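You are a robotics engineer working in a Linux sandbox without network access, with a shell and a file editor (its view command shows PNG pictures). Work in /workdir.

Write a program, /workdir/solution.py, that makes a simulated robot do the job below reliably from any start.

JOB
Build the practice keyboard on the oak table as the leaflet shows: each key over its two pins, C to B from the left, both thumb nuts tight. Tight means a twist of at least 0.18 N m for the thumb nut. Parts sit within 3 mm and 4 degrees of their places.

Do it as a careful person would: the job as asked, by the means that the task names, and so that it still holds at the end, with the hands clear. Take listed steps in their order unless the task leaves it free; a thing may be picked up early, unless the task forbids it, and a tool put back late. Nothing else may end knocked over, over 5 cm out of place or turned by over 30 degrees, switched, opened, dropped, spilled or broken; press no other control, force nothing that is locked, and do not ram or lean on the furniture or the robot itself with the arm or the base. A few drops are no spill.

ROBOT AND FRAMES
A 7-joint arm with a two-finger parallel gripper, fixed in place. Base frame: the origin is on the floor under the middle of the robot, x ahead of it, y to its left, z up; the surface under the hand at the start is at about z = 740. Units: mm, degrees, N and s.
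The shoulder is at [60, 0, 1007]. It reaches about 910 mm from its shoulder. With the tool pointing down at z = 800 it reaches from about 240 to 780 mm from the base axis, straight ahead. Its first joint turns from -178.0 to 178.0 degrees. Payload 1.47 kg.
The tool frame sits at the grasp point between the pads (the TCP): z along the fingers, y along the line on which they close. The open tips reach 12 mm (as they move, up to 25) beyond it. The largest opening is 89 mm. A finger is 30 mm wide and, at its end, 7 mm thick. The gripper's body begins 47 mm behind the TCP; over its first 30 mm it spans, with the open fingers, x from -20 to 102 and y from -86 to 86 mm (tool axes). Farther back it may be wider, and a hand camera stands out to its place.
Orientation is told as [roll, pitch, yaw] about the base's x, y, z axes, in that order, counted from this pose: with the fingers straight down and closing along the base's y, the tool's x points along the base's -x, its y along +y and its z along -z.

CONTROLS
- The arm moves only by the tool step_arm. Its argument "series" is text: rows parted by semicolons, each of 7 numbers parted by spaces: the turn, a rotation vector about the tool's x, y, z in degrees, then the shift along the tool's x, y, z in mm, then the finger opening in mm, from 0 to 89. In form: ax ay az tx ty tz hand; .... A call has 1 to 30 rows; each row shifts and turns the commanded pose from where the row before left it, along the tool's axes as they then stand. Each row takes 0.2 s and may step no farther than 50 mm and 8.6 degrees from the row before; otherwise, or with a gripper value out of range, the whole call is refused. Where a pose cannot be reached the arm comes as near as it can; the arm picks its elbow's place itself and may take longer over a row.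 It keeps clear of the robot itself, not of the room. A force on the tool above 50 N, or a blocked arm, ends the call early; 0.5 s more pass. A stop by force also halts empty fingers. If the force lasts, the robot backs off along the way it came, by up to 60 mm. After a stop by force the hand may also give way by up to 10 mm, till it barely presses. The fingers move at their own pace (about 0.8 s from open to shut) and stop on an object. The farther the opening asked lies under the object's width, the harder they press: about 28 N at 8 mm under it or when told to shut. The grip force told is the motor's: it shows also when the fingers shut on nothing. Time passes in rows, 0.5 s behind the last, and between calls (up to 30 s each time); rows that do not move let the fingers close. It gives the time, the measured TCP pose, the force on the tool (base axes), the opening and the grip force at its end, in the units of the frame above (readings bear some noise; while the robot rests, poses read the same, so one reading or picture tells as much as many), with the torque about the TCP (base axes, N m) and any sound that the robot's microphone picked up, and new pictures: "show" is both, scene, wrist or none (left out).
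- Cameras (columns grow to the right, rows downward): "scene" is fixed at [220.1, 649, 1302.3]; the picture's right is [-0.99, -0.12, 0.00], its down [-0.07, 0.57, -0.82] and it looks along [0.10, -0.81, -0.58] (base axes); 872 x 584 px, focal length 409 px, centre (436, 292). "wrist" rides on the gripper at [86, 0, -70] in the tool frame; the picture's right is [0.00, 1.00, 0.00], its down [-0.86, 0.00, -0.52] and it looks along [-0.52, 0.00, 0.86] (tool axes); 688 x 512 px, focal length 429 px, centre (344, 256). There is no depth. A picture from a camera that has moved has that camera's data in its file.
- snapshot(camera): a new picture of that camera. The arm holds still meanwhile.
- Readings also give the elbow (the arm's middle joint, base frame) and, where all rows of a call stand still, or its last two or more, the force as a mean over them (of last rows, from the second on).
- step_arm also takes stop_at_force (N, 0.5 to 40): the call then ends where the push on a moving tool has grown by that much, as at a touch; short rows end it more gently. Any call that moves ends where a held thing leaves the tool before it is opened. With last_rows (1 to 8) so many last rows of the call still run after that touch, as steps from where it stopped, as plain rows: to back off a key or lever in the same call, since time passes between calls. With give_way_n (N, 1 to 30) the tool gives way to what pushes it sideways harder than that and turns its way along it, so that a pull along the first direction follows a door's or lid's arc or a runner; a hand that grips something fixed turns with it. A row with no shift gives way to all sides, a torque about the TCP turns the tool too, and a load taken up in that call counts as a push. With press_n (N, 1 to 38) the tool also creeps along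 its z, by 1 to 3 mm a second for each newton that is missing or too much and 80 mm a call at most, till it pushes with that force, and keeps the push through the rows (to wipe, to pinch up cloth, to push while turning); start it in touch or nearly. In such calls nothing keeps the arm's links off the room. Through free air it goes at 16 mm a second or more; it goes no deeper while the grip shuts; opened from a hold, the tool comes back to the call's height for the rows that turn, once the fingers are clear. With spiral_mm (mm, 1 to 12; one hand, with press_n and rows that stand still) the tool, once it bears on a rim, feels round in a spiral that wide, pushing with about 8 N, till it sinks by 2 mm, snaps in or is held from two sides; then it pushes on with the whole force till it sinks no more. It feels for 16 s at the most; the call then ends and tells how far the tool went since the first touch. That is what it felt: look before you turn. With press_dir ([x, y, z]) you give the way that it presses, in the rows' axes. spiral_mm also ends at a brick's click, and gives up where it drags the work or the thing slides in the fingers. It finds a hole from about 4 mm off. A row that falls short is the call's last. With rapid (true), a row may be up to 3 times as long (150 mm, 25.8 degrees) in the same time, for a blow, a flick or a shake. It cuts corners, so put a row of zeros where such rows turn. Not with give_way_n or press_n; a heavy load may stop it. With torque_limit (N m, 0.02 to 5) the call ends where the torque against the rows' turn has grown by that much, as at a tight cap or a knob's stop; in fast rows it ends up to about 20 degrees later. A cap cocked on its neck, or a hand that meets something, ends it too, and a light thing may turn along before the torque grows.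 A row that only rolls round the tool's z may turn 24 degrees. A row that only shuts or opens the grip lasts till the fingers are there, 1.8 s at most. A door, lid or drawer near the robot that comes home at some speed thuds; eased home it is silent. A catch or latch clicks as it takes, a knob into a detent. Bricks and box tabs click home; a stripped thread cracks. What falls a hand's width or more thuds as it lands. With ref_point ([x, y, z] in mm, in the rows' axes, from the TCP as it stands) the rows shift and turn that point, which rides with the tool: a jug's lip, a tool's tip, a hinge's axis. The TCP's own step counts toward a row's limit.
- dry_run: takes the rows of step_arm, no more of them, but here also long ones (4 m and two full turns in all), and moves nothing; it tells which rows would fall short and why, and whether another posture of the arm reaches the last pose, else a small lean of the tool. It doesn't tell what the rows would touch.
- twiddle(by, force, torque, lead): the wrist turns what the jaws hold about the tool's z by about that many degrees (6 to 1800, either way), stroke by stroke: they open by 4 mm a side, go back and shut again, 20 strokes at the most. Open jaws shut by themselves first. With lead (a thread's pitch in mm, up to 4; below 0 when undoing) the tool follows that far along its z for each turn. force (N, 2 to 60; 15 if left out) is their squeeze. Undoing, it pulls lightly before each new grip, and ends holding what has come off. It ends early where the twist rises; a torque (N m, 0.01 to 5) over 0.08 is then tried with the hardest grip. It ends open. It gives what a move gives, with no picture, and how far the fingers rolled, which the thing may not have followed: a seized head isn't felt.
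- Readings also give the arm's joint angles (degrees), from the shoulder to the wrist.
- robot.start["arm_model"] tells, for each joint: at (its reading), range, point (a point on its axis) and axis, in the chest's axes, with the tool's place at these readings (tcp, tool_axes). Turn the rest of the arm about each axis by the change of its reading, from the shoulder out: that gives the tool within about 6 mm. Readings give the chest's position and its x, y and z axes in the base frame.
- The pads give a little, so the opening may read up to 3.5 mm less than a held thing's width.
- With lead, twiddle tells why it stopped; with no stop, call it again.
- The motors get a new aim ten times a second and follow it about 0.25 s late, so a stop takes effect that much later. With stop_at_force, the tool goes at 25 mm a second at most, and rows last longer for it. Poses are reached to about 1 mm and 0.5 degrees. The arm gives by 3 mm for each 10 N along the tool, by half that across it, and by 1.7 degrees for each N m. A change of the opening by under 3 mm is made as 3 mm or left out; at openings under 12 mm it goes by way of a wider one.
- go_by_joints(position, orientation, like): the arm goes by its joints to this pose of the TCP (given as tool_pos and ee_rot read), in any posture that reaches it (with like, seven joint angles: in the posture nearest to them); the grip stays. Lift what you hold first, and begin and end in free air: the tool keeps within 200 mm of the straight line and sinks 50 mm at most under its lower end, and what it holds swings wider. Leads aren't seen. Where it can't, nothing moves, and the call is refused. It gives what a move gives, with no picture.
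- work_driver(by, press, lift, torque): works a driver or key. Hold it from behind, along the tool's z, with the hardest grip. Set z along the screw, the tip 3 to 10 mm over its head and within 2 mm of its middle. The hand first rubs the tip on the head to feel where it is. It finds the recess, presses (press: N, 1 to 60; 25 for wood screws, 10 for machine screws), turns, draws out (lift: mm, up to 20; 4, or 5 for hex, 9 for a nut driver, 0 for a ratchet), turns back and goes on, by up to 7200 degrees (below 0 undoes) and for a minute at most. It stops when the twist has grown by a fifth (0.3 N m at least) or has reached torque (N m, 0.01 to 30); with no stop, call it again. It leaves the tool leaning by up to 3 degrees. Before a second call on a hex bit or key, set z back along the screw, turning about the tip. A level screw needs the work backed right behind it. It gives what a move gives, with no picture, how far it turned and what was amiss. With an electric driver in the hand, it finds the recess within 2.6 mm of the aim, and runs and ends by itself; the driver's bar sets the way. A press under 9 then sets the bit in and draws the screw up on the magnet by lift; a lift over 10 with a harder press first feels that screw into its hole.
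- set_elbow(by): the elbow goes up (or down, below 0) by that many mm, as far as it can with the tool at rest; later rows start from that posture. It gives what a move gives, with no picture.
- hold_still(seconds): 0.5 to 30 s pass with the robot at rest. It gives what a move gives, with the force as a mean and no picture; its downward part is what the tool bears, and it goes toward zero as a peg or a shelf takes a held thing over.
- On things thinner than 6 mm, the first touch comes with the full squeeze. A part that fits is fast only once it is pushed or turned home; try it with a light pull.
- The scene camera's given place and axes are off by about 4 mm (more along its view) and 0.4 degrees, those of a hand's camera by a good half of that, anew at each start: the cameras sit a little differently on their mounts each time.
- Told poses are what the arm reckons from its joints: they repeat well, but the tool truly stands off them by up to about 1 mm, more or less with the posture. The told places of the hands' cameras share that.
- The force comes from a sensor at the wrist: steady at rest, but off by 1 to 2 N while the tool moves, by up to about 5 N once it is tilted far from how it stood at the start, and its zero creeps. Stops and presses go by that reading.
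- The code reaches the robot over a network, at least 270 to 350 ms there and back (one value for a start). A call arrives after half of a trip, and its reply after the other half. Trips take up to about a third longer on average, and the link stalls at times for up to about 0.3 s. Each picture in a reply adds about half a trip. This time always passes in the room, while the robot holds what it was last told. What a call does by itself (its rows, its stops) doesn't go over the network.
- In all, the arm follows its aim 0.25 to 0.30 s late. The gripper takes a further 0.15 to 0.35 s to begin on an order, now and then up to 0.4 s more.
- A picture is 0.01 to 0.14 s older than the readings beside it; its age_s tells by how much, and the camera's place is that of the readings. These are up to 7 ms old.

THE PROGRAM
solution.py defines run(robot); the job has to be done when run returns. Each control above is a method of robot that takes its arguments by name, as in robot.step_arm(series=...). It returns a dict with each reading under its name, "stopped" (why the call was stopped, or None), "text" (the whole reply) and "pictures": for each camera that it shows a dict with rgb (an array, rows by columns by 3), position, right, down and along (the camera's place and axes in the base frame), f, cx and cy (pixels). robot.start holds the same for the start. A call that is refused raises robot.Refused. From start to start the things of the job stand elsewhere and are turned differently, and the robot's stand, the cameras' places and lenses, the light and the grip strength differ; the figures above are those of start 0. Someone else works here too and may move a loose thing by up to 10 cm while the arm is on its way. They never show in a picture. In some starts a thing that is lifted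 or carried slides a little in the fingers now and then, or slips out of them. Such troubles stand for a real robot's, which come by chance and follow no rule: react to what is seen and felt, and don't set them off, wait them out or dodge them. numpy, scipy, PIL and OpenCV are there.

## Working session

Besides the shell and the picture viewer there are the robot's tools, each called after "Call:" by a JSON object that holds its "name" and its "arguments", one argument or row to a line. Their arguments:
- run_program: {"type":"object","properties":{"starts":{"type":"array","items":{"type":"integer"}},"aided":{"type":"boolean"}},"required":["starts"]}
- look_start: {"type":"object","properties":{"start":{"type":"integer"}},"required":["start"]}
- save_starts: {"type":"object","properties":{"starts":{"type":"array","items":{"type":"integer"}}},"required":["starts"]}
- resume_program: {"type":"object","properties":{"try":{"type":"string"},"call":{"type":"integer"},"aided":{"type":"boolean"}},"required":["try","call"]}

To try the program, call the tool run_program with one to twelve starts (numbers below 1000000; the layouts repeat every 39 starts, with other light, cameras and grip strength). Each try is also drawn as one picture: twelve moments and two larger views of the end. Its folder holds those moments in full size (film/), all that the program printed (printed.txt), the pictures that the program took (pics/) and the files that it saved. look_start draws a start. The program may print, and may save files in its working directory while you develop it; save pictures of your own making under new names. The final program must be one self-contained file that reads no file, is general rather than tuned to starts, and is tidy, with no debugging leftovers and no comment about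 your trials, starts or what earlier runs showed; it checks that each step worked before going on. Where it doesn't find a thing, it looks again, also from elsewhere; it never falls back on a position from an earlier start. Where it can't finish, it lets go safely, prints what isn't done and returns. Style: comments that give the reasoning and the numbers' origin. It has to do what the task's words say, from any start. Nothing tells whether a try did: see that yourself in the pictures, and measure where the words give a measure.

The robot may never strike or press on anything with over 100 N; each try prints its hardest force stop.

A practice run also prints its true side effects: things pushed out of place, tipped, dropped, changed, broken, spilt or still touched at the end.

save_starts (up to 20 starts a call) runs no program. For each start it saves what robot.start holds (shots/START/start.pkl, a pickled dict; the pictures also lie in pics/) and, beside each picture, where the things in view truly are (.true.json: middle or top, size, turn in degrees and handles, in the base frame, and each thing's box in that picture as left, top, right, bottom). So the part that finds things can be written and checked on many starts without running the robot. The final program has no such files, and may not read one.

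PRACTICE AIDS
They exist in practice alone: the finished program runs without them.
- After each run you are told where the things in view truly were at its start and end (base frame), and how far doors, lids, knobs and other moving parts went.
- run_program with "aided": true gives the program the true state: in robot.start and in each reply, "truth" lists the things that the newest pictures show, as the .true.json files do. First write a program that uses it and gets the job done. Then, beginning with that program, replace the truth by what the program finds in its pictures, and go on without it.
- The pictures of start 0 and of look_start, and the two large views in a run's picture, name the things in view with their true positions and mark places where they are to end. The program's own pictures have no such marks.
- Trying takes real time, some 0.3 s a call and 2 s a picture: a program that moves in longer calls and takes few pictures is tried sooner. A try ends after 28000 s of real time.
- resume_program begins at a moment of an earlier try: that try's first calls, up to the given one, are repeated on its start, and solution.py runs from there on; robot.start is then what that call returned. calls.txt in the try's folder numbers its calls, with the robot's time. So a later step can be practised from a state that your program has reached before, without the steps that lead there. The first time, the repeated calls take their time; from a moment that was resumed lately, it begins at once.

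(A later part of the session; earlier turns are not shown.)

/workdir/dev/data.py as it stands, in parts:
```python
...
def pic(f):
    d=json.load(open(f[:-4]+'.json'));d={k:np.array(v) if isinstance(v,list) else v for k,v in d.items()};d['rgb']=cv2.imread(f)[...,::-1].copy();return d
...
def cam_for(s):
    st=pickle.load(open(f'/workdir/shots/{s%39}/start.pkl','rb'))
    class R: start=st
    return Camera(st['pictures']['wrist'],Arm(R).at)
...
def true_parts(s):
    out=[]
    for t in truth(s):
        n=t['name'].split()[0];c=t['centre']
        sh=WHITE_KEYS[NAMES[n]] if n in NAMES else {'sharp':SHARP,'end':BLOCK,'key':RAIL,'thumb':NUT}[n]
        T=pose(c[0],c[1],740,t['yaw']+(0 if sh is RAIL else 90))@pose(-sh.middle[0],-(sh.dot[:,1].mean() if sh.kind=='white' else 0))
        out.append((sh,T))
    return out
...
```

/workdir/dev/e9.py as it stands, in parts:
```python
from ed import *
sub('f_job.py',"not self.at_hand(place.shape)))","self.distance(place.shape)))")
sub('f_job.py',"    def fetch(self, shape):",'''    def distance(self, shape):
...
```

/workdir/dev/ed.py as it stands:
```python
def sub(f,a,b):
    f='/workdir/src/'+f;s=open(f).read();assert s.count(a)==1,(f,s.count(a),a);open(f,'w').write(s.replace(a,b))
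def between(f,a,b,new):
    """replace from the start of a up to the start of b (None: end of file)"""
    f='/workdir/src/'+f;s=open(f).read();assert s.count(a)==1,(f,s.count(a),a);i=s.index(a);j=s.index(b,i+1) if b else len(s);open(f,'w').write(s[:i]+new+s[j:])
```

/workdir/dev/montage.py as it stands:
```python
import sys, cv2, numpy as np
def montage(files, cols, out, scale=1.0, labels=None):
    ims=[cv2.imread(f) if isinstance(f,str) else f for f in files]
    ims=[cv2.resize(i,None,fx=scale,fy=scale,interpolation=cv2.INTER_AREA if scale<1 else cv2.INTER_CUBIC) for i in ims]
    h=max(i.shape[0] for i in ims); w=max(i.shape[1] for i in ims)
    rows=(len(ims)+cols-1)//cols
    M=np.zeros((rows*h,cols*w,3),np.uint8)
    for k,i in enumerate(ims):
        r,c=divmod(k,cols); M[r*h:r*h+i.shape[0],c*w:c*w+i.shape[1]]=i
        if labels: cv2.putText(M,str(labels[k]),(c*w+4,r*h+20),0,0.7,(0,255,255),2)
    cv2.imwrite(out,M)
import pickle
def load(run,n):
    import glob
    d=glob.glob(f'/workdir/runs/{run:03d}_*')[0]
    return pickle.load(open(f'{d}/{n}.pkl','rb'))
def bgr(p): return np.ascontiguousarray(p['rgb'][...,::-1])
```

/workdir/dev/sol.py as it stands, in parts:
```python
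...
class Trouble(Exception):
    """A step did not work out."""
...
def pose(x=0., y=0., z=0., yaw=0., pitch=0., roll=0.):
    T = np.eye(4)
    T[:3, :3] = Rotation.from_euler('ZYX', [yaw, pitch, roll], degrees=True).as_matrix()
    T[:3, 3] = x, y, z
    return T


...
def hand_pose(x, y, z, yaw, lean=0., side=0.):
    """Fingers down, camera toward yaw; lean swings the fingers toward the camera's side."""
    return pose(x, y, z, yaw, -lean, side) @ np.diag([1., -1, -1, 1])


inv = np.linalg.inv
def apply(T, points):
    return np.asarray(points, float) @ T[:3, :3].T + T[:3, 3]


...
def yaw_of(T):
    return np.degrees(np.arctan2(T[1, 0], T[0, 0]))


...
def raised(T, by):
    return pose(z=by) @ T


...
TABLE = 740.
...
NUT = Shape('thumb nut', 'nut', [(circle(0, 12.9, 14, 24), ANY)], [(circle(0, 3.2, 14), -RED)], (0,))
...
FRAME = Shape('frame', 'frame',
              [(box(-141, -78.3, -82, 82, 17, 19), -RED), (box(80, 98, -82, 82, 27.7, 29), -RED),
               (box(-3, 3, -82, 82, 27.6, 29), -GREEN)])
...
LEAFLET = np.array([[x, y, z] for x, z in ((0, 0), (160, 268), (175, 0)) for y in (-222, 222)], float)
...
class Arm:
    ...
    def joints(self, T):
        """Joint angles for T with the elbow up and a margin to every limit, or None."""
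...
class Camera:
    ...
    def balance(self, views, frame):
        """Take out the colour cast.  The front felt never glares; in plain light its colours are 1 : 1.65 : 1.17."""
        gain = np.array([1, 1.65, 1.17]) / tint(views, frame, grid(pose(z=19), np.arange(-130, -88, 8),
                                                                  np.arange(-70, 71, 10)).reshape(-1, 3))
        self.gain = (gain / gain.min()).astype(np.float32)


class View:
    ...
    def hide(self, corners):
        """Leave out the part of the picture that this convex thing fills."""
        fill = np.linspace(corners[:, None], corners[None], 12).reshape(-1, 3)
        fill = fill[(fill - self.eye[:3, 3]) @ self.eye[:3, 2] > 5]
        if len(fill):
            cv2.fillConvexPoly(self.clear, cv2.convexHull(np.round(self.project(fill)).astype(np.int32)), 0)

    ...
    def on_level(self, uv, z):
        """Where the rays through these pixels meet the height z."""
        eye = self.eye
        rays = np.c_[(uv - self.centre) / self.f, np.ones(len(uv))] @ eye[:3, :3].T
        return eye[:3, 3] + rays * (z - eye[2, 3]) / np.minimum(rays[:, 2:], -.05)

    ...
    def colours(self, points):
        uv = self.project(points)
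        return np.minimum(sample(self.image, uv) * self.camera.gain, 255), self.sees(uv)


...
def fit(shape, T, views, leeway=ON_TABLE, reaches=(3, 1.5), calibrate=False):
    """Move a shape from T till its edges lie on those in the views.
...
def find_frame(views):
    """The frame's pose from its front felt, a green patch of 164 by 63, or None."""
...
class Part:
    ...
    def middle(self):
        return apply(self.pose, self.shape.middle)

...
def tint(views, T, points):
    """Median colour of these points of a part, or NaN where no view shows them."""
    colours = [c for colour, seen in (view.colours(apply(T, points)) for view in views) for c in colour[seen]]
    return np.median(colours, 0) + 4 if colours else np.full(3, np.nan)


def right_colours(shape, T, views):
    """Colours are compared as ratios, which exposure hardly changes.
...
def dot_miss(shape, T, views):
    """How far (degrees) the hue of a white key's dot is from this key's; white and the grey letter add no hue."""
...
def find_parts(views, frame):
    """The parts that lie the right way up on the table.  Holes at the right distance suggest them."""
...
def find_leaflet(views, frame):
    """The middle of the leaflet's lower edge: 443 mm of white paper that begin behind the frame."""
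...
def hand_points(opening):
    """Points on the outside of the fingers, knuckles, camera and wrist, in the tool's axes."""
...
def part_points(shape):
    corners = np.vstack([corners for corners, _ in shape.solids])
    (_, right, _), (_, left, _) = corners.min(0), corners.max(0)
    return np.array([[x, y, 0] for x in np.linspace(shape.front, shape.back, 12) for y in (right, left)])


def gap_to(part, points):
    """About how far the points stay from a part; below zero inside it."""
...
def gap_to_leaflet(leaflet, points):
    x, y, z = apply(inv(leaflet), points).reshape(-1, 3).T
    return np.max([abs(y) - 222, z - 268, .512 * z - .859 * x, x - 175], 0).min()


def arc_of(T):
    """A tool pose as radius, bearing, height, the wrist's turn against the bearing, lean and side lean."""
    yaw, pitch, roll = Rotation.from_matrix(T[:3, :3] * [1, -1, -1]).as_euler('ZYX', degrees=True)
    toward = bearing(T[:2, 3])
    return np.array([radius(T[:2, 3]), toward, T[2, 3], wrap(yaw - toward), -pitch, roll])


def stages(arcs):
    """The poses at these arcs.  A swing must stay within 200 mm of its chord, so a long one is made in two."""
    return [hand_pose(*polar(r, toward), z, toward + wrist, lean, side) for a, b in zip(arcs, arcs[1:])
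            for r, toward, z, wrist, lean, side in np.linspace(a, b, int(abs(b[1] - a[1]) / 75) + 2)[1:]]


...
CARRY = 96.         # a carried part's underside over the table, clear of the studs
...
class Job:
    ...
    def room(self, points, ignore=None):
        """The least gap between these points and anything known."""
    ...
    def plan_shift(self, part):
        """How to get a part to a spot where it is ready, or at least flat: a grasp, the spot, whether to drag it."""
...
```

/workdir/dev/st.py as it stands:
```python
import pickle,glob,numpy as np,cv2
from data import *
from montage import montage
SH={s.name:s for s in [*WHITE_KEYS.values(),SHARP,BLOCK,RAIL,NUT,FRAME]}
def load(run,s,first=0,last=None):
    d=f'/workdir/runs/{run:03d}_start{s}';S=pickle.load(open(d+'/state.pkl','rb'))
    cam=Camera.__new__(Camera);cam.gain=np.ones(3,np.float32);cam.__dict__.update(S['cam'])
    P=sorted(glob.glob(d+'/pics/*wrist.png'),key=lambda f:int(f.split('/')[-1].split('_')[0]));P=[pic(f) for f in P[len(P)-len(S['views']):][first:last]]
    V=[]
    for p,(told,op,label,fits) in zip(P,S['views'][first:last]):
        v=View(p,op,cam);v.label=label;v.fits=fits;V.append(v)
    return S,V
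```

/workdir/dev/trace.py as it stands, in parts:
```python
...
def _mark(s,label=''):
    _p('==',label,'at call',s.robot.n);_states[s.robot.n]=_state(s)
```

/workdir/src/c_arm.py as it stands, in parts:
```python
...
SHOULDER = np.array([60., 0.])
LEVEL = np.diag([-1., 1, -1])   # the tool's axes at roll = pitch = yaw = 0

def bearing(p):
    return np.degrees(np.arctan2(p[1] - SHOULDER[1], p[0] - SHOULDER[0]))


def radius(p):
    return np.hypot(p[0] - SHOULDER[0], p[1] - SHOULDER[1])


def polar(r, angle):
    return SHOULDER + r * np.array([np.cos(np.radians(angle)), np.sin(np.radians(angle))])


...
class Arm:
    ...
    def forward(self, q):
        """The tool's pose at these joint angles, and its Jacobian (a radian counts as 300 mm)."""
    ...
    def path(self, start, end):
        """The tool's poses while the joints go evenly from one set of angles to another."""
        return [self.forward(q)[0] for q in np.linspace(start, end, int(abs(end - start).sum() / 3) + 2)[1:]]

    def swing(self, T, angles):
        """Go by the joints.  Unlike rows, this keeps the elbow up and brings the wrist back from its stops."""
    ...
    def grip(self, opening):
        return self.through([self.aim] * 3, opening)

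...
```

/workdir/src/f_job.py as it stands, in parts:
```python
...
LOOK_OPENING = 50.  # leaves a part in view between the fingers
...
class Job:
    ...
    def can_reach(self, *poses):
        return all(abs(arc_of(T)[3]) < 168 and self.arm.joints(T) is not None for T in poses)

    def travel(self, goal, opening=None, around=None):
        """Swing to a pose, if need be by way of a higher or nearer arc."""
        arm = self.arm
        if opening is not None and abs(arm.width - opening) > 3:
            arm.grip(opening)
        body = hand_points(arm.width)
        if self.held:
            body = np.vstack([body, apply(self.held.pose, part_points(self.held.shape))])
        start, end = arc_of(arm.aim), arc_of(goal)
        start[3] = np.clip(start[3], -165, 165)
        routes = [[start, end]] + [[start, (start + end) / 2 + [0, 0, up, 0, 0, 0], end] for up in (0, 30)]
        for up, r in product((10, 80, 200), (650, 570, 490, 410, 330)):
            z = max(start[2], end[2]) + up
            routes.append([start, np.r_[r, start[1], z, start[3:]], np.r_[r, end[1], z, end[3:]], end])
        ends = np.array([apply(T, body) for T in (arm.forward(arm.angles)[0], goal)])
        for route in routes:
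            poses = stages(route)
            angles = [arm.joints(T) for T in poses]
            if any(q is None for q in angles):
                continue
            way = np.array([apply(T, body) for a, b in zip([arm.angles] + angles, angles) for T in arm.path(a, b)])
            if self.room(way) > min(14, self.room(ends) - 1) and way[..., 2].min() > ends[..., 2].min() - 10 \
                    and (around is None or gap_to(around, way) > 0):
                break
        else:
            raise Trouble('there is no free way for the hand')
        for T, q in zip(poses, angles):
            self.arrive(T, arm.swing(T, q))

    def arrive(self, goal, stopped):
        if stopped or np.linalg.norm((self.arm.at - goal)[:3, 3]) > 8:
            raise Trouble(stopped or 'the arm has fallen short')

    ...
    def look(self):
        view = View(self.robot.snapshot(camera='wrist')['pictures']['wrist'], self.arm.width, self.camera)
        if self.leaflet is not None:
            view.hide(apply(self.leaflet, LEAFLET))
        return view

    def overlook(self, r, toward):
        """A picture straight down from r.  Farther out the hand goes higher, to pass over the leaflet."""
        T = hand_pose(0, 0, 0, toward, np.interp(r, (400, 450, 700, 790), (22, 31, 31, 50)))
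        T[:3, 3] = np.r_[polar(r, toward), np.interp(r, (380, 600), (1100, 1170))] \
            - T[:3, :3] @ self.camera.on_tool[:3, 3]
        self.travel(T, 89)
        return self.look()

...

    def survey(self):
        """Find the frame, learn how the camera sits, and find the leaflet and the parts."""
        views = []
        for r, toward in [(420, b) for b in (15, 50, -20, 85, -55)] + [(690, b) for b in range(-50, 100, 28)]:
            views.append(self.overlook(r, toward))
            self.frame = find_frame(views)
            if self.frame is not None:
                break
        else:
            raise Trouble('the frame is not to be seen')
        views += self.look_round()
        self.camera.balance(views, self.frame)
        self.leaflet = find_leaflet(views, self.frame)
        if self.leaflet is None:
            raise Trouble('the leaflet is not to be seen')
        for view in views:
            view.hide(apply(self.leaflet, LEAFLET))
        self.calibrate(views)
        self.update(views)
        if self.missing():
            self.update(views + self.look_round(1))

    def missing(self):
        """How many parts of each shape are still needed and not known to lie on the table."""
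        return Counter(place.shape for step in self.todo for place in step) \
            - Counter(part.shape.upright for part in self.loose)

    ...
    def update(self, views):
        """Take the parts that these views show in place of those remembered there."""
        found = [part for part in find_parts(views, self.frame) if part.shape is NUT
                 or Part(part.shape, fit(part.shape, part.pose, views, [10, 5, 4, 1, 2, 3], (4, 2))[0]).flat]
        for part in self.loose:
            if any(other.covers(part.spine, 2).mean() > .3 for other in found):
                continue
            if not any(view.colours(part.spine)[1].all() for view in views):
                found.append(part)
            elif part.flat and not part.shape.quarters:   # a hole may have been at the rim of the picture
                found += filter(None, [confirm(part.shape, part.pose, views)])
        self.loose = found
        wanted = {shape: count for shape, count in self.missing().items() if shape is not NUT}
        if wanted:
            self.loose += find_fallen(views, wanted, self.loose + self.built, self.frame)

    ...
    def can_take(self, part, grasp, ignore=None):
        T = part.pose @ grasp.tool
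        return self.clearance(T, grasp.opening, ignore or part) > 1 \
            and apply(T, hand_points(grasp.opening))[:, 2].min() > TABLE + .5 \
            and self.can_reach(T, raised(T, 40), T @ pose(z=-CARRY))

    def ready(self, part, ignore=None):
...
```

View /workdir/runs/036_start13/film.png

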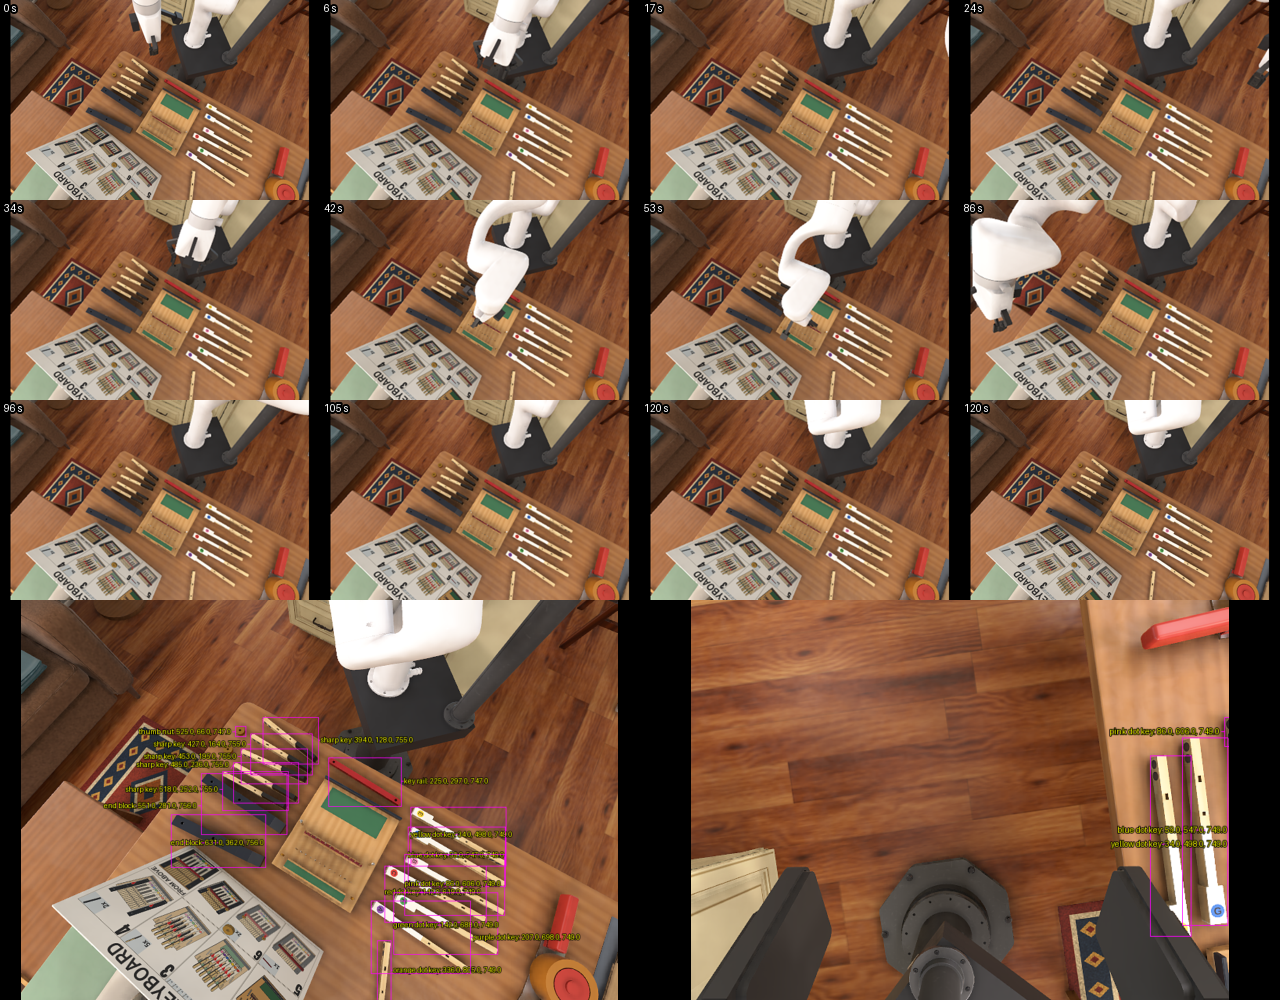

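```bash
cd /workdir/dev; grep -n "mount\|parts\|fallen\|==" ../runs/036_start45/trace.txt | cut -c1-400 | head -8; cat > raw.py <<'E'
from st import *
import re
def raw(run,s,n):
    d=f'/workdir/runs/{run:03d}_start{s}'
    P=sorted(glob.glob(d+'/pics/*wrist.png'),key=lambda f:int(f.split('/')[-1].split('_')[0]))
    cam=cam_for(s);V=[View(pic(f),89,cam) for f in P[1:n+1]]
    F=find_frame(V);cam.balance(V,F);L=find_leaflet(V,F)
    for v in V: v.hide(apply(L,LEAFLET))
    F,_=fit(FRAME,F,V,[10,10,1,1e-3,1e-3,5],(20,10,5,3,1.5),calibrate=True)
    return V,F,L
E
python - <<'E'
from raw import *
V,F,L=raw(36,45,24)
print(V[0].camera.gain,len(V))
sh,T=[p for p in true_parts(45) if p[0].name=='D key'][0]
for i,v in enumerate(V):
    c,seen=v.colours(Part(sh,T).spine)
    if seen.any():
        H=v.on_level(v.holes,758)
        d=[np.linalg.norm(H-apply(T,[x,0,18]),axis=1).min().round(1) for x in (0,47)]
        R,t=fit(sh,T,[v],reaches=(6,3,1.5))
        al=lambda z,*xs:tint([v],R,[[x,0,z] for x in xs]).round()
        print(i,seen.mean().round(2),d,t.astype(int).tolist(),al(18,10,18,26,34),al(18,60,72,84,94),al(18,-35,-45,-55,-65,-75,-85),right_colours(sh,R,[v]),round(dot_miss(sh,R,[v])))
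for W in (V[:11],V[:11]+V[15:]):
    P=find_parts(W,F);print(len(P),[(p.shape.name,round(p.score,2)) for p in P if p.shape.kind=='white'])
E
```

```text
30:   mount [0.69 2.71 0.39] [0.193 0.192 0.034]
32:   parts 16 E k(55,479,126)0.97 end(628,217,-43)0.97 F k(204,591,135)0.96 sha(487,104,-42)0.95 C k(161,580,-40)0.91 sha(592,186,132)0.90 sha(451,50,-47)0.90 A k(277,651,120)0.89 key(255,291,-43)0.88 sha(531,118,-50)0.86 sha(534,168,-44)0.85 G k(130,476,135)0.83 end(696,264,-44)0.74 B k(166,513,135)0.74 thu(582,-1,0)0.99 thu(666,45,0)0.88
33:   fallen ['D key'] views [0, 1, 2, 3, 4, 5, 6, 7, 8, 9] D key q1 (243.12 376.46 -1.19 | 98.58 -1.21 -19.03) 0.82 RAISED
34:== C key at call 28
60:== E key at call 50
86:== F key at call 72
112:== G key at call 94
138:== A key at call 116
[1.        1.0723237 1.0959327] 24
3 1.0 [np.float64(1.1), np.float64(1.2)] [[67, 67], [25, 23], [8, 8], [10, 10]] [195. 167. 114.] [203. 174. 120.] [246. 241. 225.] True 4
4 0.83 [np.float64(1.8), np.float64(2.0)] [[46, 46], [22, 22], [8, 8], [10, 10]] [197. 167. 115.] [nan nan nan] [237. 233. 216.] True 3
17 [('E key', np.float64(0.96)), ('D key', np.float64(0.96)), ('A key', np.float64(0.91)), ('C key', np.float64(0.86)), ('F key', np.float64(0.84)), ('G key', np.float64(0.84)), ('B key', np.float64(0.71))]
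15 [('D key', np.float64(0.96)), ('A key', np.float64(0.86)), ('B key', np.float64(0.79)), ('G key', np.float64(0.79)), ('E key', np.float64(0.74)), ('F key', np.float64(0.71))]
```

```bash
cd /workdir/dev; sed -n 186,193p ../runs/036_start26/trace.txt | cut -c1-200; python - <<'E'
from raw import *
V,F,L=raw(36,26,10)
st=pickle.load(open('/workdir/shots/26/start.pkl','rb'))
class R: start=st
j=Job(R);j.frame,j.leaflet=F,L;j.loose=find_parts(V,F)
pickle.dump((F,L,[(p.shape.name,p.pose) for p in j.loose]),open('/tmp/s26.pkl','wb'))
for p in list(j.loose):
    if p.shape.kind=='white' and p.shape.name!='D key':
        j.loose.remove(p);j.spots.append(pose(*p.middle[:2],TABLE,yaw_of(p.pose)))
D=[p for p in j.loose if p.shape.name=='D key'][0]
g,place,drag=j.plan_shift(D)
T=D.pose@g.tool;A=T@pose(z=-CARRY)
print(g.tool.round(2),g.side,drag,arc_of(T).round(),arc_of(A).round(),j.arm.joints(T),j.arm.joints(A))
for o in (50,g.opening): print(j.room(apply(A,hand_points(o))),gap_to_leaflet(L,apply(A,hand_points(o))))
print((inv(F)@L).round(1))
E
```

```text
#158 t259  move<seated<set_in (-26.14 -75.53 99.61 | 0.07 -0.80 0.10) F 0.0 0.4 -0.7 M -0.05 0.0 0.01 w 18.3 0.0 q 7 4 -1 134 0 39 5
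#159 t261  move<seated<set_in (-26.24 -75.63 134.81 | 0.07 -0.70 0.10) F -0.1 0.2 -0.9 M -0.03 -0.01 -0.01 w 88.7 0.0 q 7 0 -1 132 0 45 5
#160 snapshot look<seated<set_in view 31
   fit B key sits<seated<set_in (0.66 -75.85 29.82 | 0.34 0.26 0.06) moved [ 0.66 -0.55  0.82] [0.05 0.26 0.34] [[116, 116], [63, 63], [18, 14], [22, 22]]
#161 t263  rise<install<build (-26.24 -75.63 134.71 | 0.07 -0.70 0.10) F -0.1 0.3 -0.9 M -0.06 -0.03 -0.01 w 88.7 0.1 q 7 0 -1 132 0 45 5
== D key at call 161
#162 t265  grip<travel<take (-26.24 -75.63 134.71 | 0.07 -0.70 0.10) F -0.2 0.2 -0.8 M -0.04 -0.04 -0.01 w 49.9 0.0 q 7 0 -1 132 0 45 5
   !! TROUBLE there is no free way for the hand travel<take<shift
[[-0.97  0.   -0.26 77.45]
 [ 0.    1.    0.   -0.  ]
 [ 0.26  0.   -0.97 30.11]
 [ 0.    0.    0.    1.  ]] 0 True [748.  30. 770.  56.  15.  -0.] [735.  29. 863.  58.  15.  -0.] [ 26.78809906  69.98510802   0.          42.18093951  14.82088452
  61.00075629 -66.30821349] [ 24.86561631  58.4528779    0.          47.9266078   14.33329111
  67.05719692 -66.64275558]
6.80477940105493 11.80477940105493
8.991950006543561 13.991950006543561
[[ 1.000e+00 -1.000e-01  0.000e+00  1.605e+02]
 [ 1.000e-01  1.000e+00  0.000e+00 -3.680e+01]
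 [-0.000e+00 -0.000e+00  1.000e+00  3.000e-01]
 [ 0.000e+00  0.000e+00  0.000e+00  1.000e+00]]
```

```bash
cd /workdir/dev; cat ed.py; cat > /tmp/e.py <<'E'
from ed import *
f='f_job.py'
between(f,"    def travel(self, goal, opening=None, around=None):","    def arrive(",'''    def route(self, goal, opening, around=None):
        """Poses and joint angles that lead to goal, if need be by way of a higher or nearer arc; or None."""
        arm, body = self.arm, hand_points(opening)
        if self.held:
            body = np.vstack([body, apply(self.held.pose, part_points(self.held.shape))])
        start, end = arc_of(arm.aim), arc_of(goal)
        start[3] = np.clip(start[3], -165, 165)
        routes = [[start, end]] + [[start, (start + end) / 2 + [0, 0, up, 0, 0, 0], end] for up in (0, 30)]
        for aside, up, r in product((0, 10, -10), (10, 80, 200), (650, 570, 490, 410, 330)):
            z = max(start[2], end[2]) + up
            routes.append([start, np.r_[r, start[1] + aside, z, start[3:]], np.r_[r, end[1] + aside, z, end[3:]], end])
        ends = np.array([apply(T, body) for T in (arm.forward(arm.angles)[0], goal)])
        for route in routes:
            poses = stages(route)
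            angles = [arm.joints(T) for T in poses]
            if any(q is None for q in angles):
                continue
            way = np.array([apply(T, body) for a, b in zip([arm.angles] + angles, angles) for T in arm.path(a, b)])
            if self.room(way) > min(14, self.room(ends) - 1) and way[..., 2].min() > ends[..., 2].min() - 10 \\
                    and (around is None or gap_to(around, way) > 0):
                return list(zip(poses, angles))
        return None

    def travel(self, goal, opening=None, around=None):
        arm = self.arm
        if opening is not None and abs(arm.width - opening) > 3:
            arm.grip(opening)
        route = self.route(goal, arm.width, around)
        if route is None:
            raise Trouble('there is no free way for the hand')
        for T, angles in route:
            self.arrive(T, arm.swing(T, angles))

''')
between(f,"    def overlook(self, r, toward):","    def survey(",'''    def overlook(self, *stations):
        """Pictures from above, one from each radius and bearing that the hand can get to."""
        views = []
        for r, toward in stations:
            toward = min(toward, MAST - 35)
            # Leaning 31 degrees, the camera looks straight down.  Farther out it passes over the leaflet.
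            T = hand_pose(0, 0, 0, toward, np.interp(r, (400, 450, 700, 790), (22, 31, 31, 50)))
            T[:3, 3] = np.r_[polar(r, toward), np.interp(r, (380, 600), (1100, 1170))] \\
                - T[:3, :3] @ self.camera.on_tool[:3, 3]
            with suppress(Trouble):
                self.travel(T, 89)
                views.append(self.look())
        if not views:
            raise Trouble('the hand cannot get to where it could see')
        return views

    def look_round(self, attempt=0):
        """Two arcs of overlapping pictures that cover the table on both sides of the frame."""
        shift, near, far = ((0, 390, 690), (12, 480, 780), (-12, 340, 600))[attempt % 3]
        toward = bearing(self.frame[:2, 3]) + shift
        return self.overlook(*[(far, toward + turn) for turn in (-42, -14, 14, 42)],
                             *[(near, toward + turn) for turn in (58, 29, 0, -29, -58)])

    def look_at(self, point):
        """Renew what is known of the table round a point, with views from four sides."""
        r, aside = radius(point), np.degrees(120 / max(radius(point), 340))
        self.update(self.overlook(*[(np.clip(r + out, 340, 780), bearing(point) + turn)
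                                    for out, turn in ((-30, -aside), (100, 0), (-30, aside), (-130, 0))]))

''')
sub(f,'''        for r, toward in [(420, b) for b in (15, 50, -20, 85, -55)] + [(690, b) for b in range(-50, 100, 28)]:
            views.append(self.overlook(r, toward))''','''        for station in [(420, b) for b in (15, 50, -20, 85, -55)] + [(690, b) for b in range(-50, 100, 28)]:
            views += self.overlook(station)''')
sub(f,'''        self.update(views)
        if self.missing():
            self.update(views + self.look_round(1))
''','''        self.loose = find_parts(views, self.frame)
        if self.missing():
            self.loose = find_parts(views + self.look_round(1), self.frame)
''')
sub(f,'''        wanted = {shape: count for shape, count in self.missing().items() if shape is not NUT}
''','''        wanted = dict([(shape, count) for shape, count in self.missing().items() if shape is not NUT][:3])
''')
sub(f,'''            and self.can_reach(T, raised(T, 40), T @ pose(z=-CARRY))
''','''            and self.room(apply(T @ pose(z=-CARRY), hand_points(LOOK_OPENING)), part) > 10 \\
            and self.can_reach(T, raised(T, 40), T @ pose(z=-CARRY))
''')
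sub('c_arm.py','''LEVEL = np.diag''','''MAST = 135.                     # the bearing of the stand's mast, as seen from the shoulder
LEVEL = np.diag''')
E
PYTHONPATH=. python /tmp/e.py; cat > x7.py <<'E'
def _only_survey(s): _mark(s,'end')
Job.build=_only_survey
E
python mk.py x7.py trace.py; python -c "import sol"
```

```text
def sub(f,a,b):
    f='/workdir/src/'+f;s=open(f).read();assert s.count(a)==1,(f,s.count(a),a);open(f,'w').write(s.replace(a,b))
def between(f,a,b,new):
    """replace from the start of a up to the start of b (None: end of file)"""
    f='/workdir/src/'+f;s=open(f).read();assert s.count(a)==1,(f,s.count(a),a);i=s.index(a);j=s.index(b,i+1) if b else len(s);open(f,'w').write(s[:i]+new+s[j:])
```

Call:
{"name": "run_program", "arguments": {
  "starts": [11,13,15,28,29,35,33,27]
}}

```text
start 11: the program ran to its end; ended at 94 s after 51 calls; force stops 0; side effects: none; picture: runs/037_start11/film.png
truly, at the start (base frame, mm): red dot key middle [100.0, 640.0, 749.0], turned 49.0 degrees; orange dot key middle [283.0, 829.0, 749.0], turned 166.0 degrees; yellow dot key middle [-32.0, 536.0, 749.0], turned -137.0 degrees; green dot key middle [158.0, 677.0, 749.0], turned 46.0 degrees; blue dot key middle [39.0, 536.0, 749.0], turned 43.0 degrees; purple dot key middle [209.0, 690.0, 749.0], turned 45.0 degrees; pink dot key middle [93.0, 562.0, 749.0], turned 45.0 degrees; sharp key middle [370.0, 148.0, 755.0], turned 42.0 degrees; sharp key middle [465.0, 132.0, 755.0], turned -138.0 degrees; sharp key middle [444.0, 201.0, 755.0], turned -135.0 degrees; sharp key middle [493.0, 233.0, 755.0], turned -136.0 degrees; sharp key middle [508.0, 259.0, 755.0], turned -135.0 degrees; end block middle [576.0, 248.0, 756.0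], turned -133.0 degrees; end block middle [629.0, 332.0, 756.0], turned -138.0 degrees; key rail middle [218.0, 326.0, 747.0], turned -47.0 degrees; thumb nut middle [484.0, 18.0, 747.0], turned -124.0 degrees
truly, at the end (base frame, mm): red dot key middle [100.0, 640.0, 749.0], turned 49.0 degrees; orange dot key middle [283.0, 829.0, 749.0], turned 166.0 degrees; yellow dot key middle [-32.0, 536.0, 749.0], turned -137.0 degrees; green dot key middle [158.0, 677.0, 749.0], turned 46.0 degrees; blue dot key middle [39.0, 536.0, 749.0], turned 43.0 degrees; purple dot key middle [209.0, 690.0, 749.0], turned 45.0 degrees; pink dot key middle [93.0, 562.0, 749.0], turned 45.0 degrees; sharp key middle [370.0, 148.0, 755.0], turned 42.0 degrees; sharp key middle [465.0, 132.0, 755.0], turned -138.0 degrees; sharp key middle [444.0, 201.0, 755.0], turned -135.0 degrees; sharp key middle [493.0, 233.0, 755.0], turned -136.0 degrees; sharp key middle [508.0, 259.0, 755.0], turned -135.0 degrees; end block middle [576.0, 248.0, 756.0], turned -133.0 degrees; end block middle [629.0, 332.0, 756.0], turned -138.0 degrees; key rail middle [218.0, 326.0, 747.0], turned -47.0 degrees; thumb nut middle [484.0, 18.0, 747.0], turned -124.0 degrees
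The keyboard is built.

start 13: the program ran to its end; ended at 94 s after 51 calls; force stops 0; side effects: none; picture: runs/037_start13/film.png
truly, at the start (base frame, mm): red dot key middle [142.0, 619.0, 749.0], turned 48.0 degrees; orange dot key middle [336.0, 805.0, 749.0], turned 155.0 degrees; yellow dot key middle [34.0, 498.0, 749.0], turned 45.0 degrees; green dot key middle [142.0, 688.0, 749.0], turned 47.0 degrees; blue dot key middle [59.0, 547.0, 749.0], turned 44.0 degrees; purple dot key middle [207.0, 698.0, 749.0], turned 42.0 degrees; pink dot key middle [86.0, 606.0, 749.0], turned 47.0 degrees; sharp key middle [394.0, 128.0, 755.0], turned -145.0 degrees; sharp key middle [427.0, 164.0, 755.0], turned -137.0 degrees; sharp key middle [453.0, 195.0, 755.0], turned -130.0 degrees; sharp key middle [485.0, 236.0, 755.0], turned -134.0 degrees; sharp key middle [518.0, 252.0, 755.0], turned -133.0 degrees; end block middle [551.0, 281.0, 756.0], turned -137.0 degrees; end block middle [631.0, 362.0, 756.0], turned -129.0 degrees; key rail middle [225.0, 297.0, 747.0], turned -48.0 degrees; thumb nut middle [525.0, 66.0, 747.0], turned -134.0 degrees
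truly, at the end (base frame, mm): red dot key middle [142.0, 619.0, 749.0], turned 48.0 degrees; orange dot key middle [336.0, 805.0, 749.0], turned 155.0 degrees; yellow dot key middle [34.0, 498.0, 749.0], turned 45.0 degrees; green dot key middle [142.0, 688.0, 749.0], turned 47.0 degrees; blue dot key middle [59.0, 547.0, 749.0], turned 44.0 degrees; purple dot key middle [207.0, 698.0, 749.0], turned 42.0 degrees; pink dot key middle [86.0, 606.0, 749.0], turned 47.0 degrees; sharp key middle [394.0, 128.0, 755.0], turned -145.0 degrees; sharp key middle [427.0, 164.0, 755.0], turned -137.0 degrees; sharp key middle [453.0, 195.0, 755.0], turned -130.0 degrees; sharp key middle [485.0, 236.0, 755.0], turned -134.0 degrees; sharp key middle [518.0, 252.0, 755.0], turned -133.0 degrees; end block middle [551.0, 281.0, 756.0], turned -137.0 degrees; end block middle [631.0, 362.0, 756.0], turned -129.0 degrees; key rail middle [225.0, 297.0, 747.0], turned -48.0 degrees; thumb nut middle [525.0, 66.0, 747.0], turned -134.0 degrees
The keyboard is built.

start 15: the program ran to its end; ended at 89 s after 51 calls; force stops 0; side effects: none; picture: runs/037_start15/film.png
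truly, at the start (base frame, mm): red dot key middle [169.0, 597.0, 749.0], turned 43.0 degrees; orange dot key middle [326.0, 820.0, 749.0], turned -178.0 degrees; yellow dot key middle [35.0, 472.0, 749.0], turned 41.0 degrees; green dot key middle [208.0, 625.0, 749.0], turned 45.0 degrees; blue dot key middle [78.0, 511.0, 749.0], turned 47.0 degrees; purple dot key middle [250.0, 668.0, 749.0], turned 38.0 degrees; pink dot key middle [114.0, 573.0, 749.0], turned 47.0 degrees; sharp key middle [425.0, 72.0, 755.0], turned -137.0 degrees; sharp key middle [488.0, 98.0, 755.0], turned -128.0 degrees; sharp key middle [478.0, 178.0, 755.0], turned -133.0 degrees; sharp key middle [541.0, 176.0, 755.0], turned 46.0 degrees; sharp key middle [550.0, 221.0, 755.0], turned -133.0 degrees; end block middle [595.0, 250.0, 756.0], turned -137.0 degrees; end block middle [669.0, 270.0, 756.0], turned 53.0 degrees; key rail middle [261.0, 262.0, 747.0], turned -48.0 degrees; thumb nut middle [526.0, -27.0, 747.0], turned 114.0 degrees
truly, at the end (base frame, mm): red dot key middle [169.0, 597.0, 749.0], turned 43.0 degrees; orange dot key middle [326.0, 820.0, 749.0], turned -178.0 degrees; yellow dot key middle [35.0, 472.0, 749.0], turned 41.0 degrees; green dot key middle [208.0, 625.0, 749.0], turned 45.0 degrees; blue dot key middle [78.0, 511.0, 749.0], turned 47.0 degrees; purple dot key middle [250.0, 668.0, 749.0], turned 38.0 degrees; pink dot key middle [114.0, 573.0, 749.0], turned 47.0 degrees; sharp key middle [425.0, 72.0, 755.0], turned -137.0 degrees; sharp key middle [488.0, 98.0, 755.0], turned -128.0 degrees; sharp key middle [478.0, 178.0, 755.0], turned -133.0 degrees; sharp key middle [541.0, 176.0, 755.0], turned 46.0 degrees; sharp key middle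 [550.0, 221.0, 755.0], turned -133.0 degrees; end block middle [595.0, 250.0, 756.0], turned -137.0 degrees; end block middle [669.0, 270.0, 756.0], turned 53.0 degrees; key rail middle [261.0, 262.0, 747.0], turned -48.0 degrees; thumb nut middle [526.0, -27.0, 747.0], turned 114.0 degrees
The keyboard is built.

start 28: the program ran to its end; ended at 57 s after 33 calls; force stops 0; side effects: none; picture: runs/037_start28/film.png
truly, at the start (base frame, mm): red dot key middle [486.0, 302.0, 749.0], turned -1.0 degrees; orange dot key middle [712.0, 361.0, 749.0], turned 154.0 degrees; yellow dot key middle [341.0, 354.0, 749.0], turned 0.0 degrees; green dot key middle [539.0, 295.0, 749.0], turned 0.0 degrees; blue dot key middle [380.0, 295.0, 749.0], turned 0.0 degrees; purple dot key middle [607.0, 308.0, 749.0], turned 4.0 degrees; pink dot key middle [444.0, 330.0, 749.0], turned 0.0 degrees; sharp key middle [319.0, -250.0, 755.0], turned 174.0 degrees; sharp key middle [365.0, -214.0, 755.0], turned -176.0 degrees; sharp key middle [406.0, -231.0, 755.0], turned -177.0 degrees; sharp key middle [450.0, -236.0, 755.0], turned 178.0 degrees; sharp key middle [497.0, -223.0, 755.0], turned 178.0 degrees; end block middle [546.0, -252.0, 756.0], turned -177.0 degrees; end block middle [598.0, -283.0, 756.0], turned 180.0 degrees; key rail middle [299.0, 80.0, 747.0], turned -80.0 degrees; thumb nut middle [381.0, -364.0, 747.0], turned 119.0 degrees
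truly, at the end (base frame, mm): red dot key middle [486.0, 302.0, 749.0], turned -1.0 degrees; orange dot key middle [712.0, 361.0, 749.0], turned 154.0 degrees; yellow dot key middle [341.0, 354.0, 749.0], turned 0.0 degrees; green dot key middle [539.0, 295.0, 749.0], turned 0.0 degrees; blue dot key middle [380.0, 295.0, 749.0], turned 0.0 degrees; purple dot key middle [607.0, 308.0, 749.0], turned 4.0 degrees; pink dot key middle [444.0, 330.0, 749.0], turned 0.0 degrees; sharp key middle [319.0, -250.0, 755.0], turned 174.0 degrees; sharp key middle [365.0, -214.0, 755.0], turned -176.0 degrees; sharp key middle [406.0, -231.0, 755.0], turned -177.0 degrees; sharp key middle [450.0, -236.0, 755.0], turned 178.0 degrees; sharp key middle [497.0, -223.0, 755.0], turned 178.0 degrees; end block middle [546.0, -252.0, 756.0], turned -177.0 degrees; end block middle [598.0, -283.0, 756.0], turned 180.0 degrees; key rail middle [299.0, 80.0, 747.0], turned -80.0 degrees; thumb nut middle [381.0, -364.0, 747.0], turned 119.0 degrees
The keyboard is built.

start 29: the program ran to its end; ended at 57 s after 32 calls; force stops 0; side effects: none; picture: runs/037_start29/film.png
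truly, at the start (base frame, mm): red dot key middle [487.0, 423.0, 749.0], turned 4.0 degrees; orange dot key middle [771.0, 391.0, 749.0], turned 99.0 degrees; yellow dot key middle [315.0, 382.0, 749.0], turned 4.0 degrees; green dot key middle [539.0, 395.0, 749.0], turned 0.0 degrees; blue dot key middle [370.0, 389.0, 749.0], turned 5.0 degrees; purple dot key middle [602.0, 377.0, 749.0], turned -7.0 degrees; pink dot key middle [432.0, 397.0, 749.0], turned -3.0 degrees; sharp key middle [323.0, -131.0, 755.0], turned 178.0 degrees; sharp key middle [363.0, -126.0, 755.0], turned -180.0 degrees; sharp key middle [396.0, -108.0, 755.0], turned 180.0 degrees; sharp key middle [453.0, -109.0, 755.0], turned -176.0 degrees; sharp key middle [492.0, -126.0, 755.0], turned -180.0 degrees; end block middle [537.0, -138.0, 756.0], turned 178.0 degrees; end block middle [623.0, -135.0, 756.0], turned -176.0 degrees; key rail middle [298.0, 122.0, 747.0], turned -91.0 degrees; thumb nut middle [330.0, -287.0, 747.0], turned 37.0 degrees
truly, at the end (base frame, mm): red dot key middle [487.0, 423.0, 749.0], turned 4.0 degrees; orange dot key middle [771.0, 391.0, 749.0], turned 99.0 degrees; yellow dot key middle [315.0, 382.0, 749.0], turned 4.0 degrees; green dot key middle [539.0, 395.0, 749.0], turned 0.0 degrees; blue dot key middle [370.0, 389.0, 749.0], turned 5.0 degrees; purple dot key middle [602.0, 377.0, 749.0], turned -7.0 degrees; pink dot key middle [432.0, 397.0, 749.0], turned -3.0 degrees; sharp key middle [323.0, -131.0, 755.0], turned 178.0 degrees; sharp key middle [363.0, -126.0, 755.0], turned -180.0 degrees; sharp key middle [396.0, -108.0, 755.0], turned 180.0 degrees; sharp key middle [453.0, -109.0, 755.0], turned -176.0 degrees; sharp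 key middle [492.0, -126.0, 755.0], turned -180.0 degrees; end block middle [537.0, -138.0, 756.0], turned 178.0 degrees; end block middle [623.0, -135.0, 756.0], turned -176.0 degrees; key rail middle [298.0, 122.0, 747.0], turned -91.0 degrees; thumb nut middle [330.0, -287.0, 747.0], turned 37.0 degrees
The keyboard is built.

start 35: the program ran to its end; ended at 63 s after 34 calls; force stops 0; side effects: none; picture: runs/037_start35/film.png
truly, at the start (base frame, mm): red dot key middle [489.0, 186.0, 749.0], turned -3.0 degrees; orange dot key middle [641.0, 185.0, 749.0], turned -1.0 degrees; yellow dot key middle [322.0, 177.0, 749.0], turned 9.0 degrees; green dot key middle [541.0, 221.0, 749.0], turned 2.0 degrees; blue dot key middle [380.0, 195.0, 749.0], turned 0.0 degrees; purple dot key middle [590.0, 211.0, 749.0], turned 2.0 degrees; pink dot key middle [435.0, 181.0, 749.0], turned -2.0 degrees; sharp key middle [309.0, -312.0, 755.0], turned 174.0 degrees; sharp key middle [358.0, -347.0, 755.0], turned -180.0 degrees; sharp key middle [398.0, -337.0, 755.0], turned -178.0 degrees; sharp key middle [436.0, -317.0, 755.0], turned -176.0 degrees; sharp key middle [483.0, -312.0, 755.0], turned -180.0 degrees; end block middle [538.0, -381.0, 756.0], turned -177.0 degrees; end block middle [738.0, -403.0, 756.0], turned -96.0 degrees; key rail middle [319.0, -85.0, 747.0], turned -88.0 degrees; thumb nut middle [358.0, -488.0, 747.0], turned -118.0 degrees
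truly, at the end (base frame, mm): red dot key middle [489.0, 186.0, 749.0], turned -3.0 degrees; orange dot key middle [641.0, 185.0, 749.0], turned -1.0 degrees; yellow dot key middle [322.0, 177.0, 749.0], turned 9.0 degrees; green dot key middle [541.0, 221.0, 749.0], turned 2.0 degrees; blue dot key middle [380.0, 195.0, 749.0], turned 0.0 degrees; purple dot key middle [590.0, 211.0, 749.0], turned 2.0 degrees; pink dot key middle [435.0, 181.0, 749.0], turned -2.0 degrees; sharp key middle [309.0, -312.0, 755.0], turned 174.0 degrees; sharp key middle [358.0, -347.0, 755.0], turned -180.0 degrees; sharp key middle [398.0, -337.0, 755.0], turned -178.0 degrees; sharp key middle [436.0, -317.0, 755.0], turned -176.0 degrees; sharp key middle [483.0, -312.0, 755.0], turned -180.0 degrees; end block middle [538.0, -381.0, 756.0], turned -177.0 degrees; end block middle [738.0, -403.0, 756.0], turned -96.0 degrees; key rail middle [319.0, -85.0, 747.0], turned -88.0 degrees; thumb nut middle [358.0, -488.0, 747.0], turned -118.0 degrees
The keyboard is built.

start 33: the program ran to its end; ended at 53 s after 31 calls; force stops 0; side effects: none; picture: runs/037_start33/film.png
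truly, at the start (base frame, mm): red dot key middle [235.0, 568.0, 749.0], turned -134.0 degrees; orange dot key middle [355.0, 789.0, 749.0], turned -144.0 degrees; yellow dot key middle [170.0, 425.0, 749.0], turned 43.0 degrees; green dot key middle [307.0, 570.0, 749.0], turned 48.0 degrees; blue dot key middle [180.0, 490.0, 749.0], turned 47.0 degrees; purple dot key middle [341.0, 649.0, 749.0], turned 57.0 degrees; pink dot key middle [243.0, 491.0, 749.0], turned 45.0 degrees; sharp key middle [560.0, 37.0, 755.0], turned -135.0 degrees; sharp key middle [549.0, 108.0, 755.0], turned -138.0 degrees; sharp key middle [587.0, 135.0, 755.0], turned -141.0 degrees; sharp key middle [627.0, 167.0, 755.0], turned -135.0 degrees; sharp key middle [640.0, 196.0, 755.0], turned -136.0 degrees; end block middle [713.0, 184.0, 756.0], turned -136.0 degrees; end block middle [839.0, 384.0, 756.0], turned 147.0 degrees; key rail middle [380.0, 217.0, 747.0], turned -46.0 degrees; thumb nut middle [629.0, -80.0, 747.0], turned -134.0 degrees
truly, at the end (base frame, mm): red dot key middle [235.0, 568.0, 749.0], turned -134.0 degrees; orange dot key middle [355.0, 789.0, 749.0], turned -144.0 degrees; yellow dot key middle [170.0, 425.0, 749.0], turned 43.0 degrees; green dot key middle [307.0, 570.0, 749.0], turned 48.0 degrees; blue dot key middle [180.0, 490.0, 749.0], turned 47.0 degrees; purple dot key middle [341.0, 649.0, 749.0], turned 57.0 degrees; pink dot key middle [243.0, 491.0, 749.0], turned 45.0 degrees; sharp key middle [560.0, 37.0, 755.0], turned -135.0 degrees; sharp key middle [549.0, 108.0, 755.0], turned -138.0 degrees; sharp key middle [587.0, 135.0, 755.0], turned -141.0 degrees; sharp key middle [627.0, 167.0, 755.0], turned -135.0 degrees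; sharp key middle [640.0, 196.0, 755.0], turned -136.0 degrees; end block middle [713.0, 184.0, 756.0], turned -136.0 degrees; end block middle [839.0, 384.0, 756.0], turned 147.0 degrees; key rail middle [380.0, 217.0, 747.0], turned -46.0 degrees; thumb nut middle [629.0, -80.0, 747.0], turned -134.0 degrees
The keyboard is built.

start 27: the program ran to its end; ended at 57 s after 31 calls; force stops 0; side effects: none; picture: runs/037_start27/film.png
truly, at the start (base frame, mm): red dot key middle [216.0, 597.0, 749.0], turned 49.0 degrees; orange dot key middle [338.0, 696.0, 749.0], turned 45.0 degrees; yellow dot key middle [111.0, 474.0, 749.0], turned 39.0 degrees; green dot key middle [271.0, 629.0, 749.0], turned 50.0 degrees; blue dot key middle [143.0, 536.0, 749.0], turned 43.0 degrees; purple dot key middle [311.0, 657.0, 749.0], turned 45.0 degrees; pink dot key middle [198.0, 544.0, 749.0], turned 45.0 degrees; sharp key middle [482.0, 106.0, 755.0], turned -131.0 degrees; sharp key middle [543.0, 129.0, 755.0], turned -136.0 degrees; sharp key middle [566.0, 157.0, 755.0], turned -131.0 degrees; sharp key middle [591.0, 196.0, 755.0], turned -135.0 degrees; sharp key middle [663.0, 206.0, 755.0], turned -135.0 degrees; end block middle [677.0, 252.0, 756.0], turned -138.0 degrees; end block middle [730.0, 325.0, 756.0], turned -128.0 degrees; key rail middle [301.0, 301.0, 747.0], turned -48.0 degrees; thumb nut middle [636.0, 10.0, 747.0], turned -7.0 degrees
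truly, at the end (base frame, mm): red dot key middle [216.0, 597.0, 749.0], turned 49.0 degrees; orange dot key middle [338.0, 696.0, 749.0], turned 45.0 degrees; yellow dot key middle [111.0, 474.0, 749.0], turned 39.0 degrees; green dot key middle [271.0, 629.0, 749.0], turned 50.0 degrees; blue dot key middle [143.0, 536.0, 749.0], turned 43.0 degrees; purple dot key middle [311.0, 657.0, 749.0], turned 45.0 degrees; pink dot key middle [198.0, 544.0, 749.0], turned 45.0 degrees; sharp key middle [482.0, 106.0, 755.0], turned -131.0 degrees; sharp key middle [543.0, 129.0, 755.0], turned -136.0 degrees; sharp key middle [566.0, 157.0, 755.0], turned -131.0 degrees; sharp key middle [591.0, 196.0, 755.0], turned -135.0 degrees; sharp key middle [663.0, 206.0, 755.0], turned -135.0 degrees; end block middle [677.0, 252.0, 756.0], turned -138.0 degrees; end block middle [730.0, 325.0, 756.0], turned -128.0 degrees; key rail middle [301.0, 301.0, 747.0], turned -48.0 degrees; key frame middle [443.0, 401.0, 777.0], turned -45.0 degrees
The keyboard is built.
```

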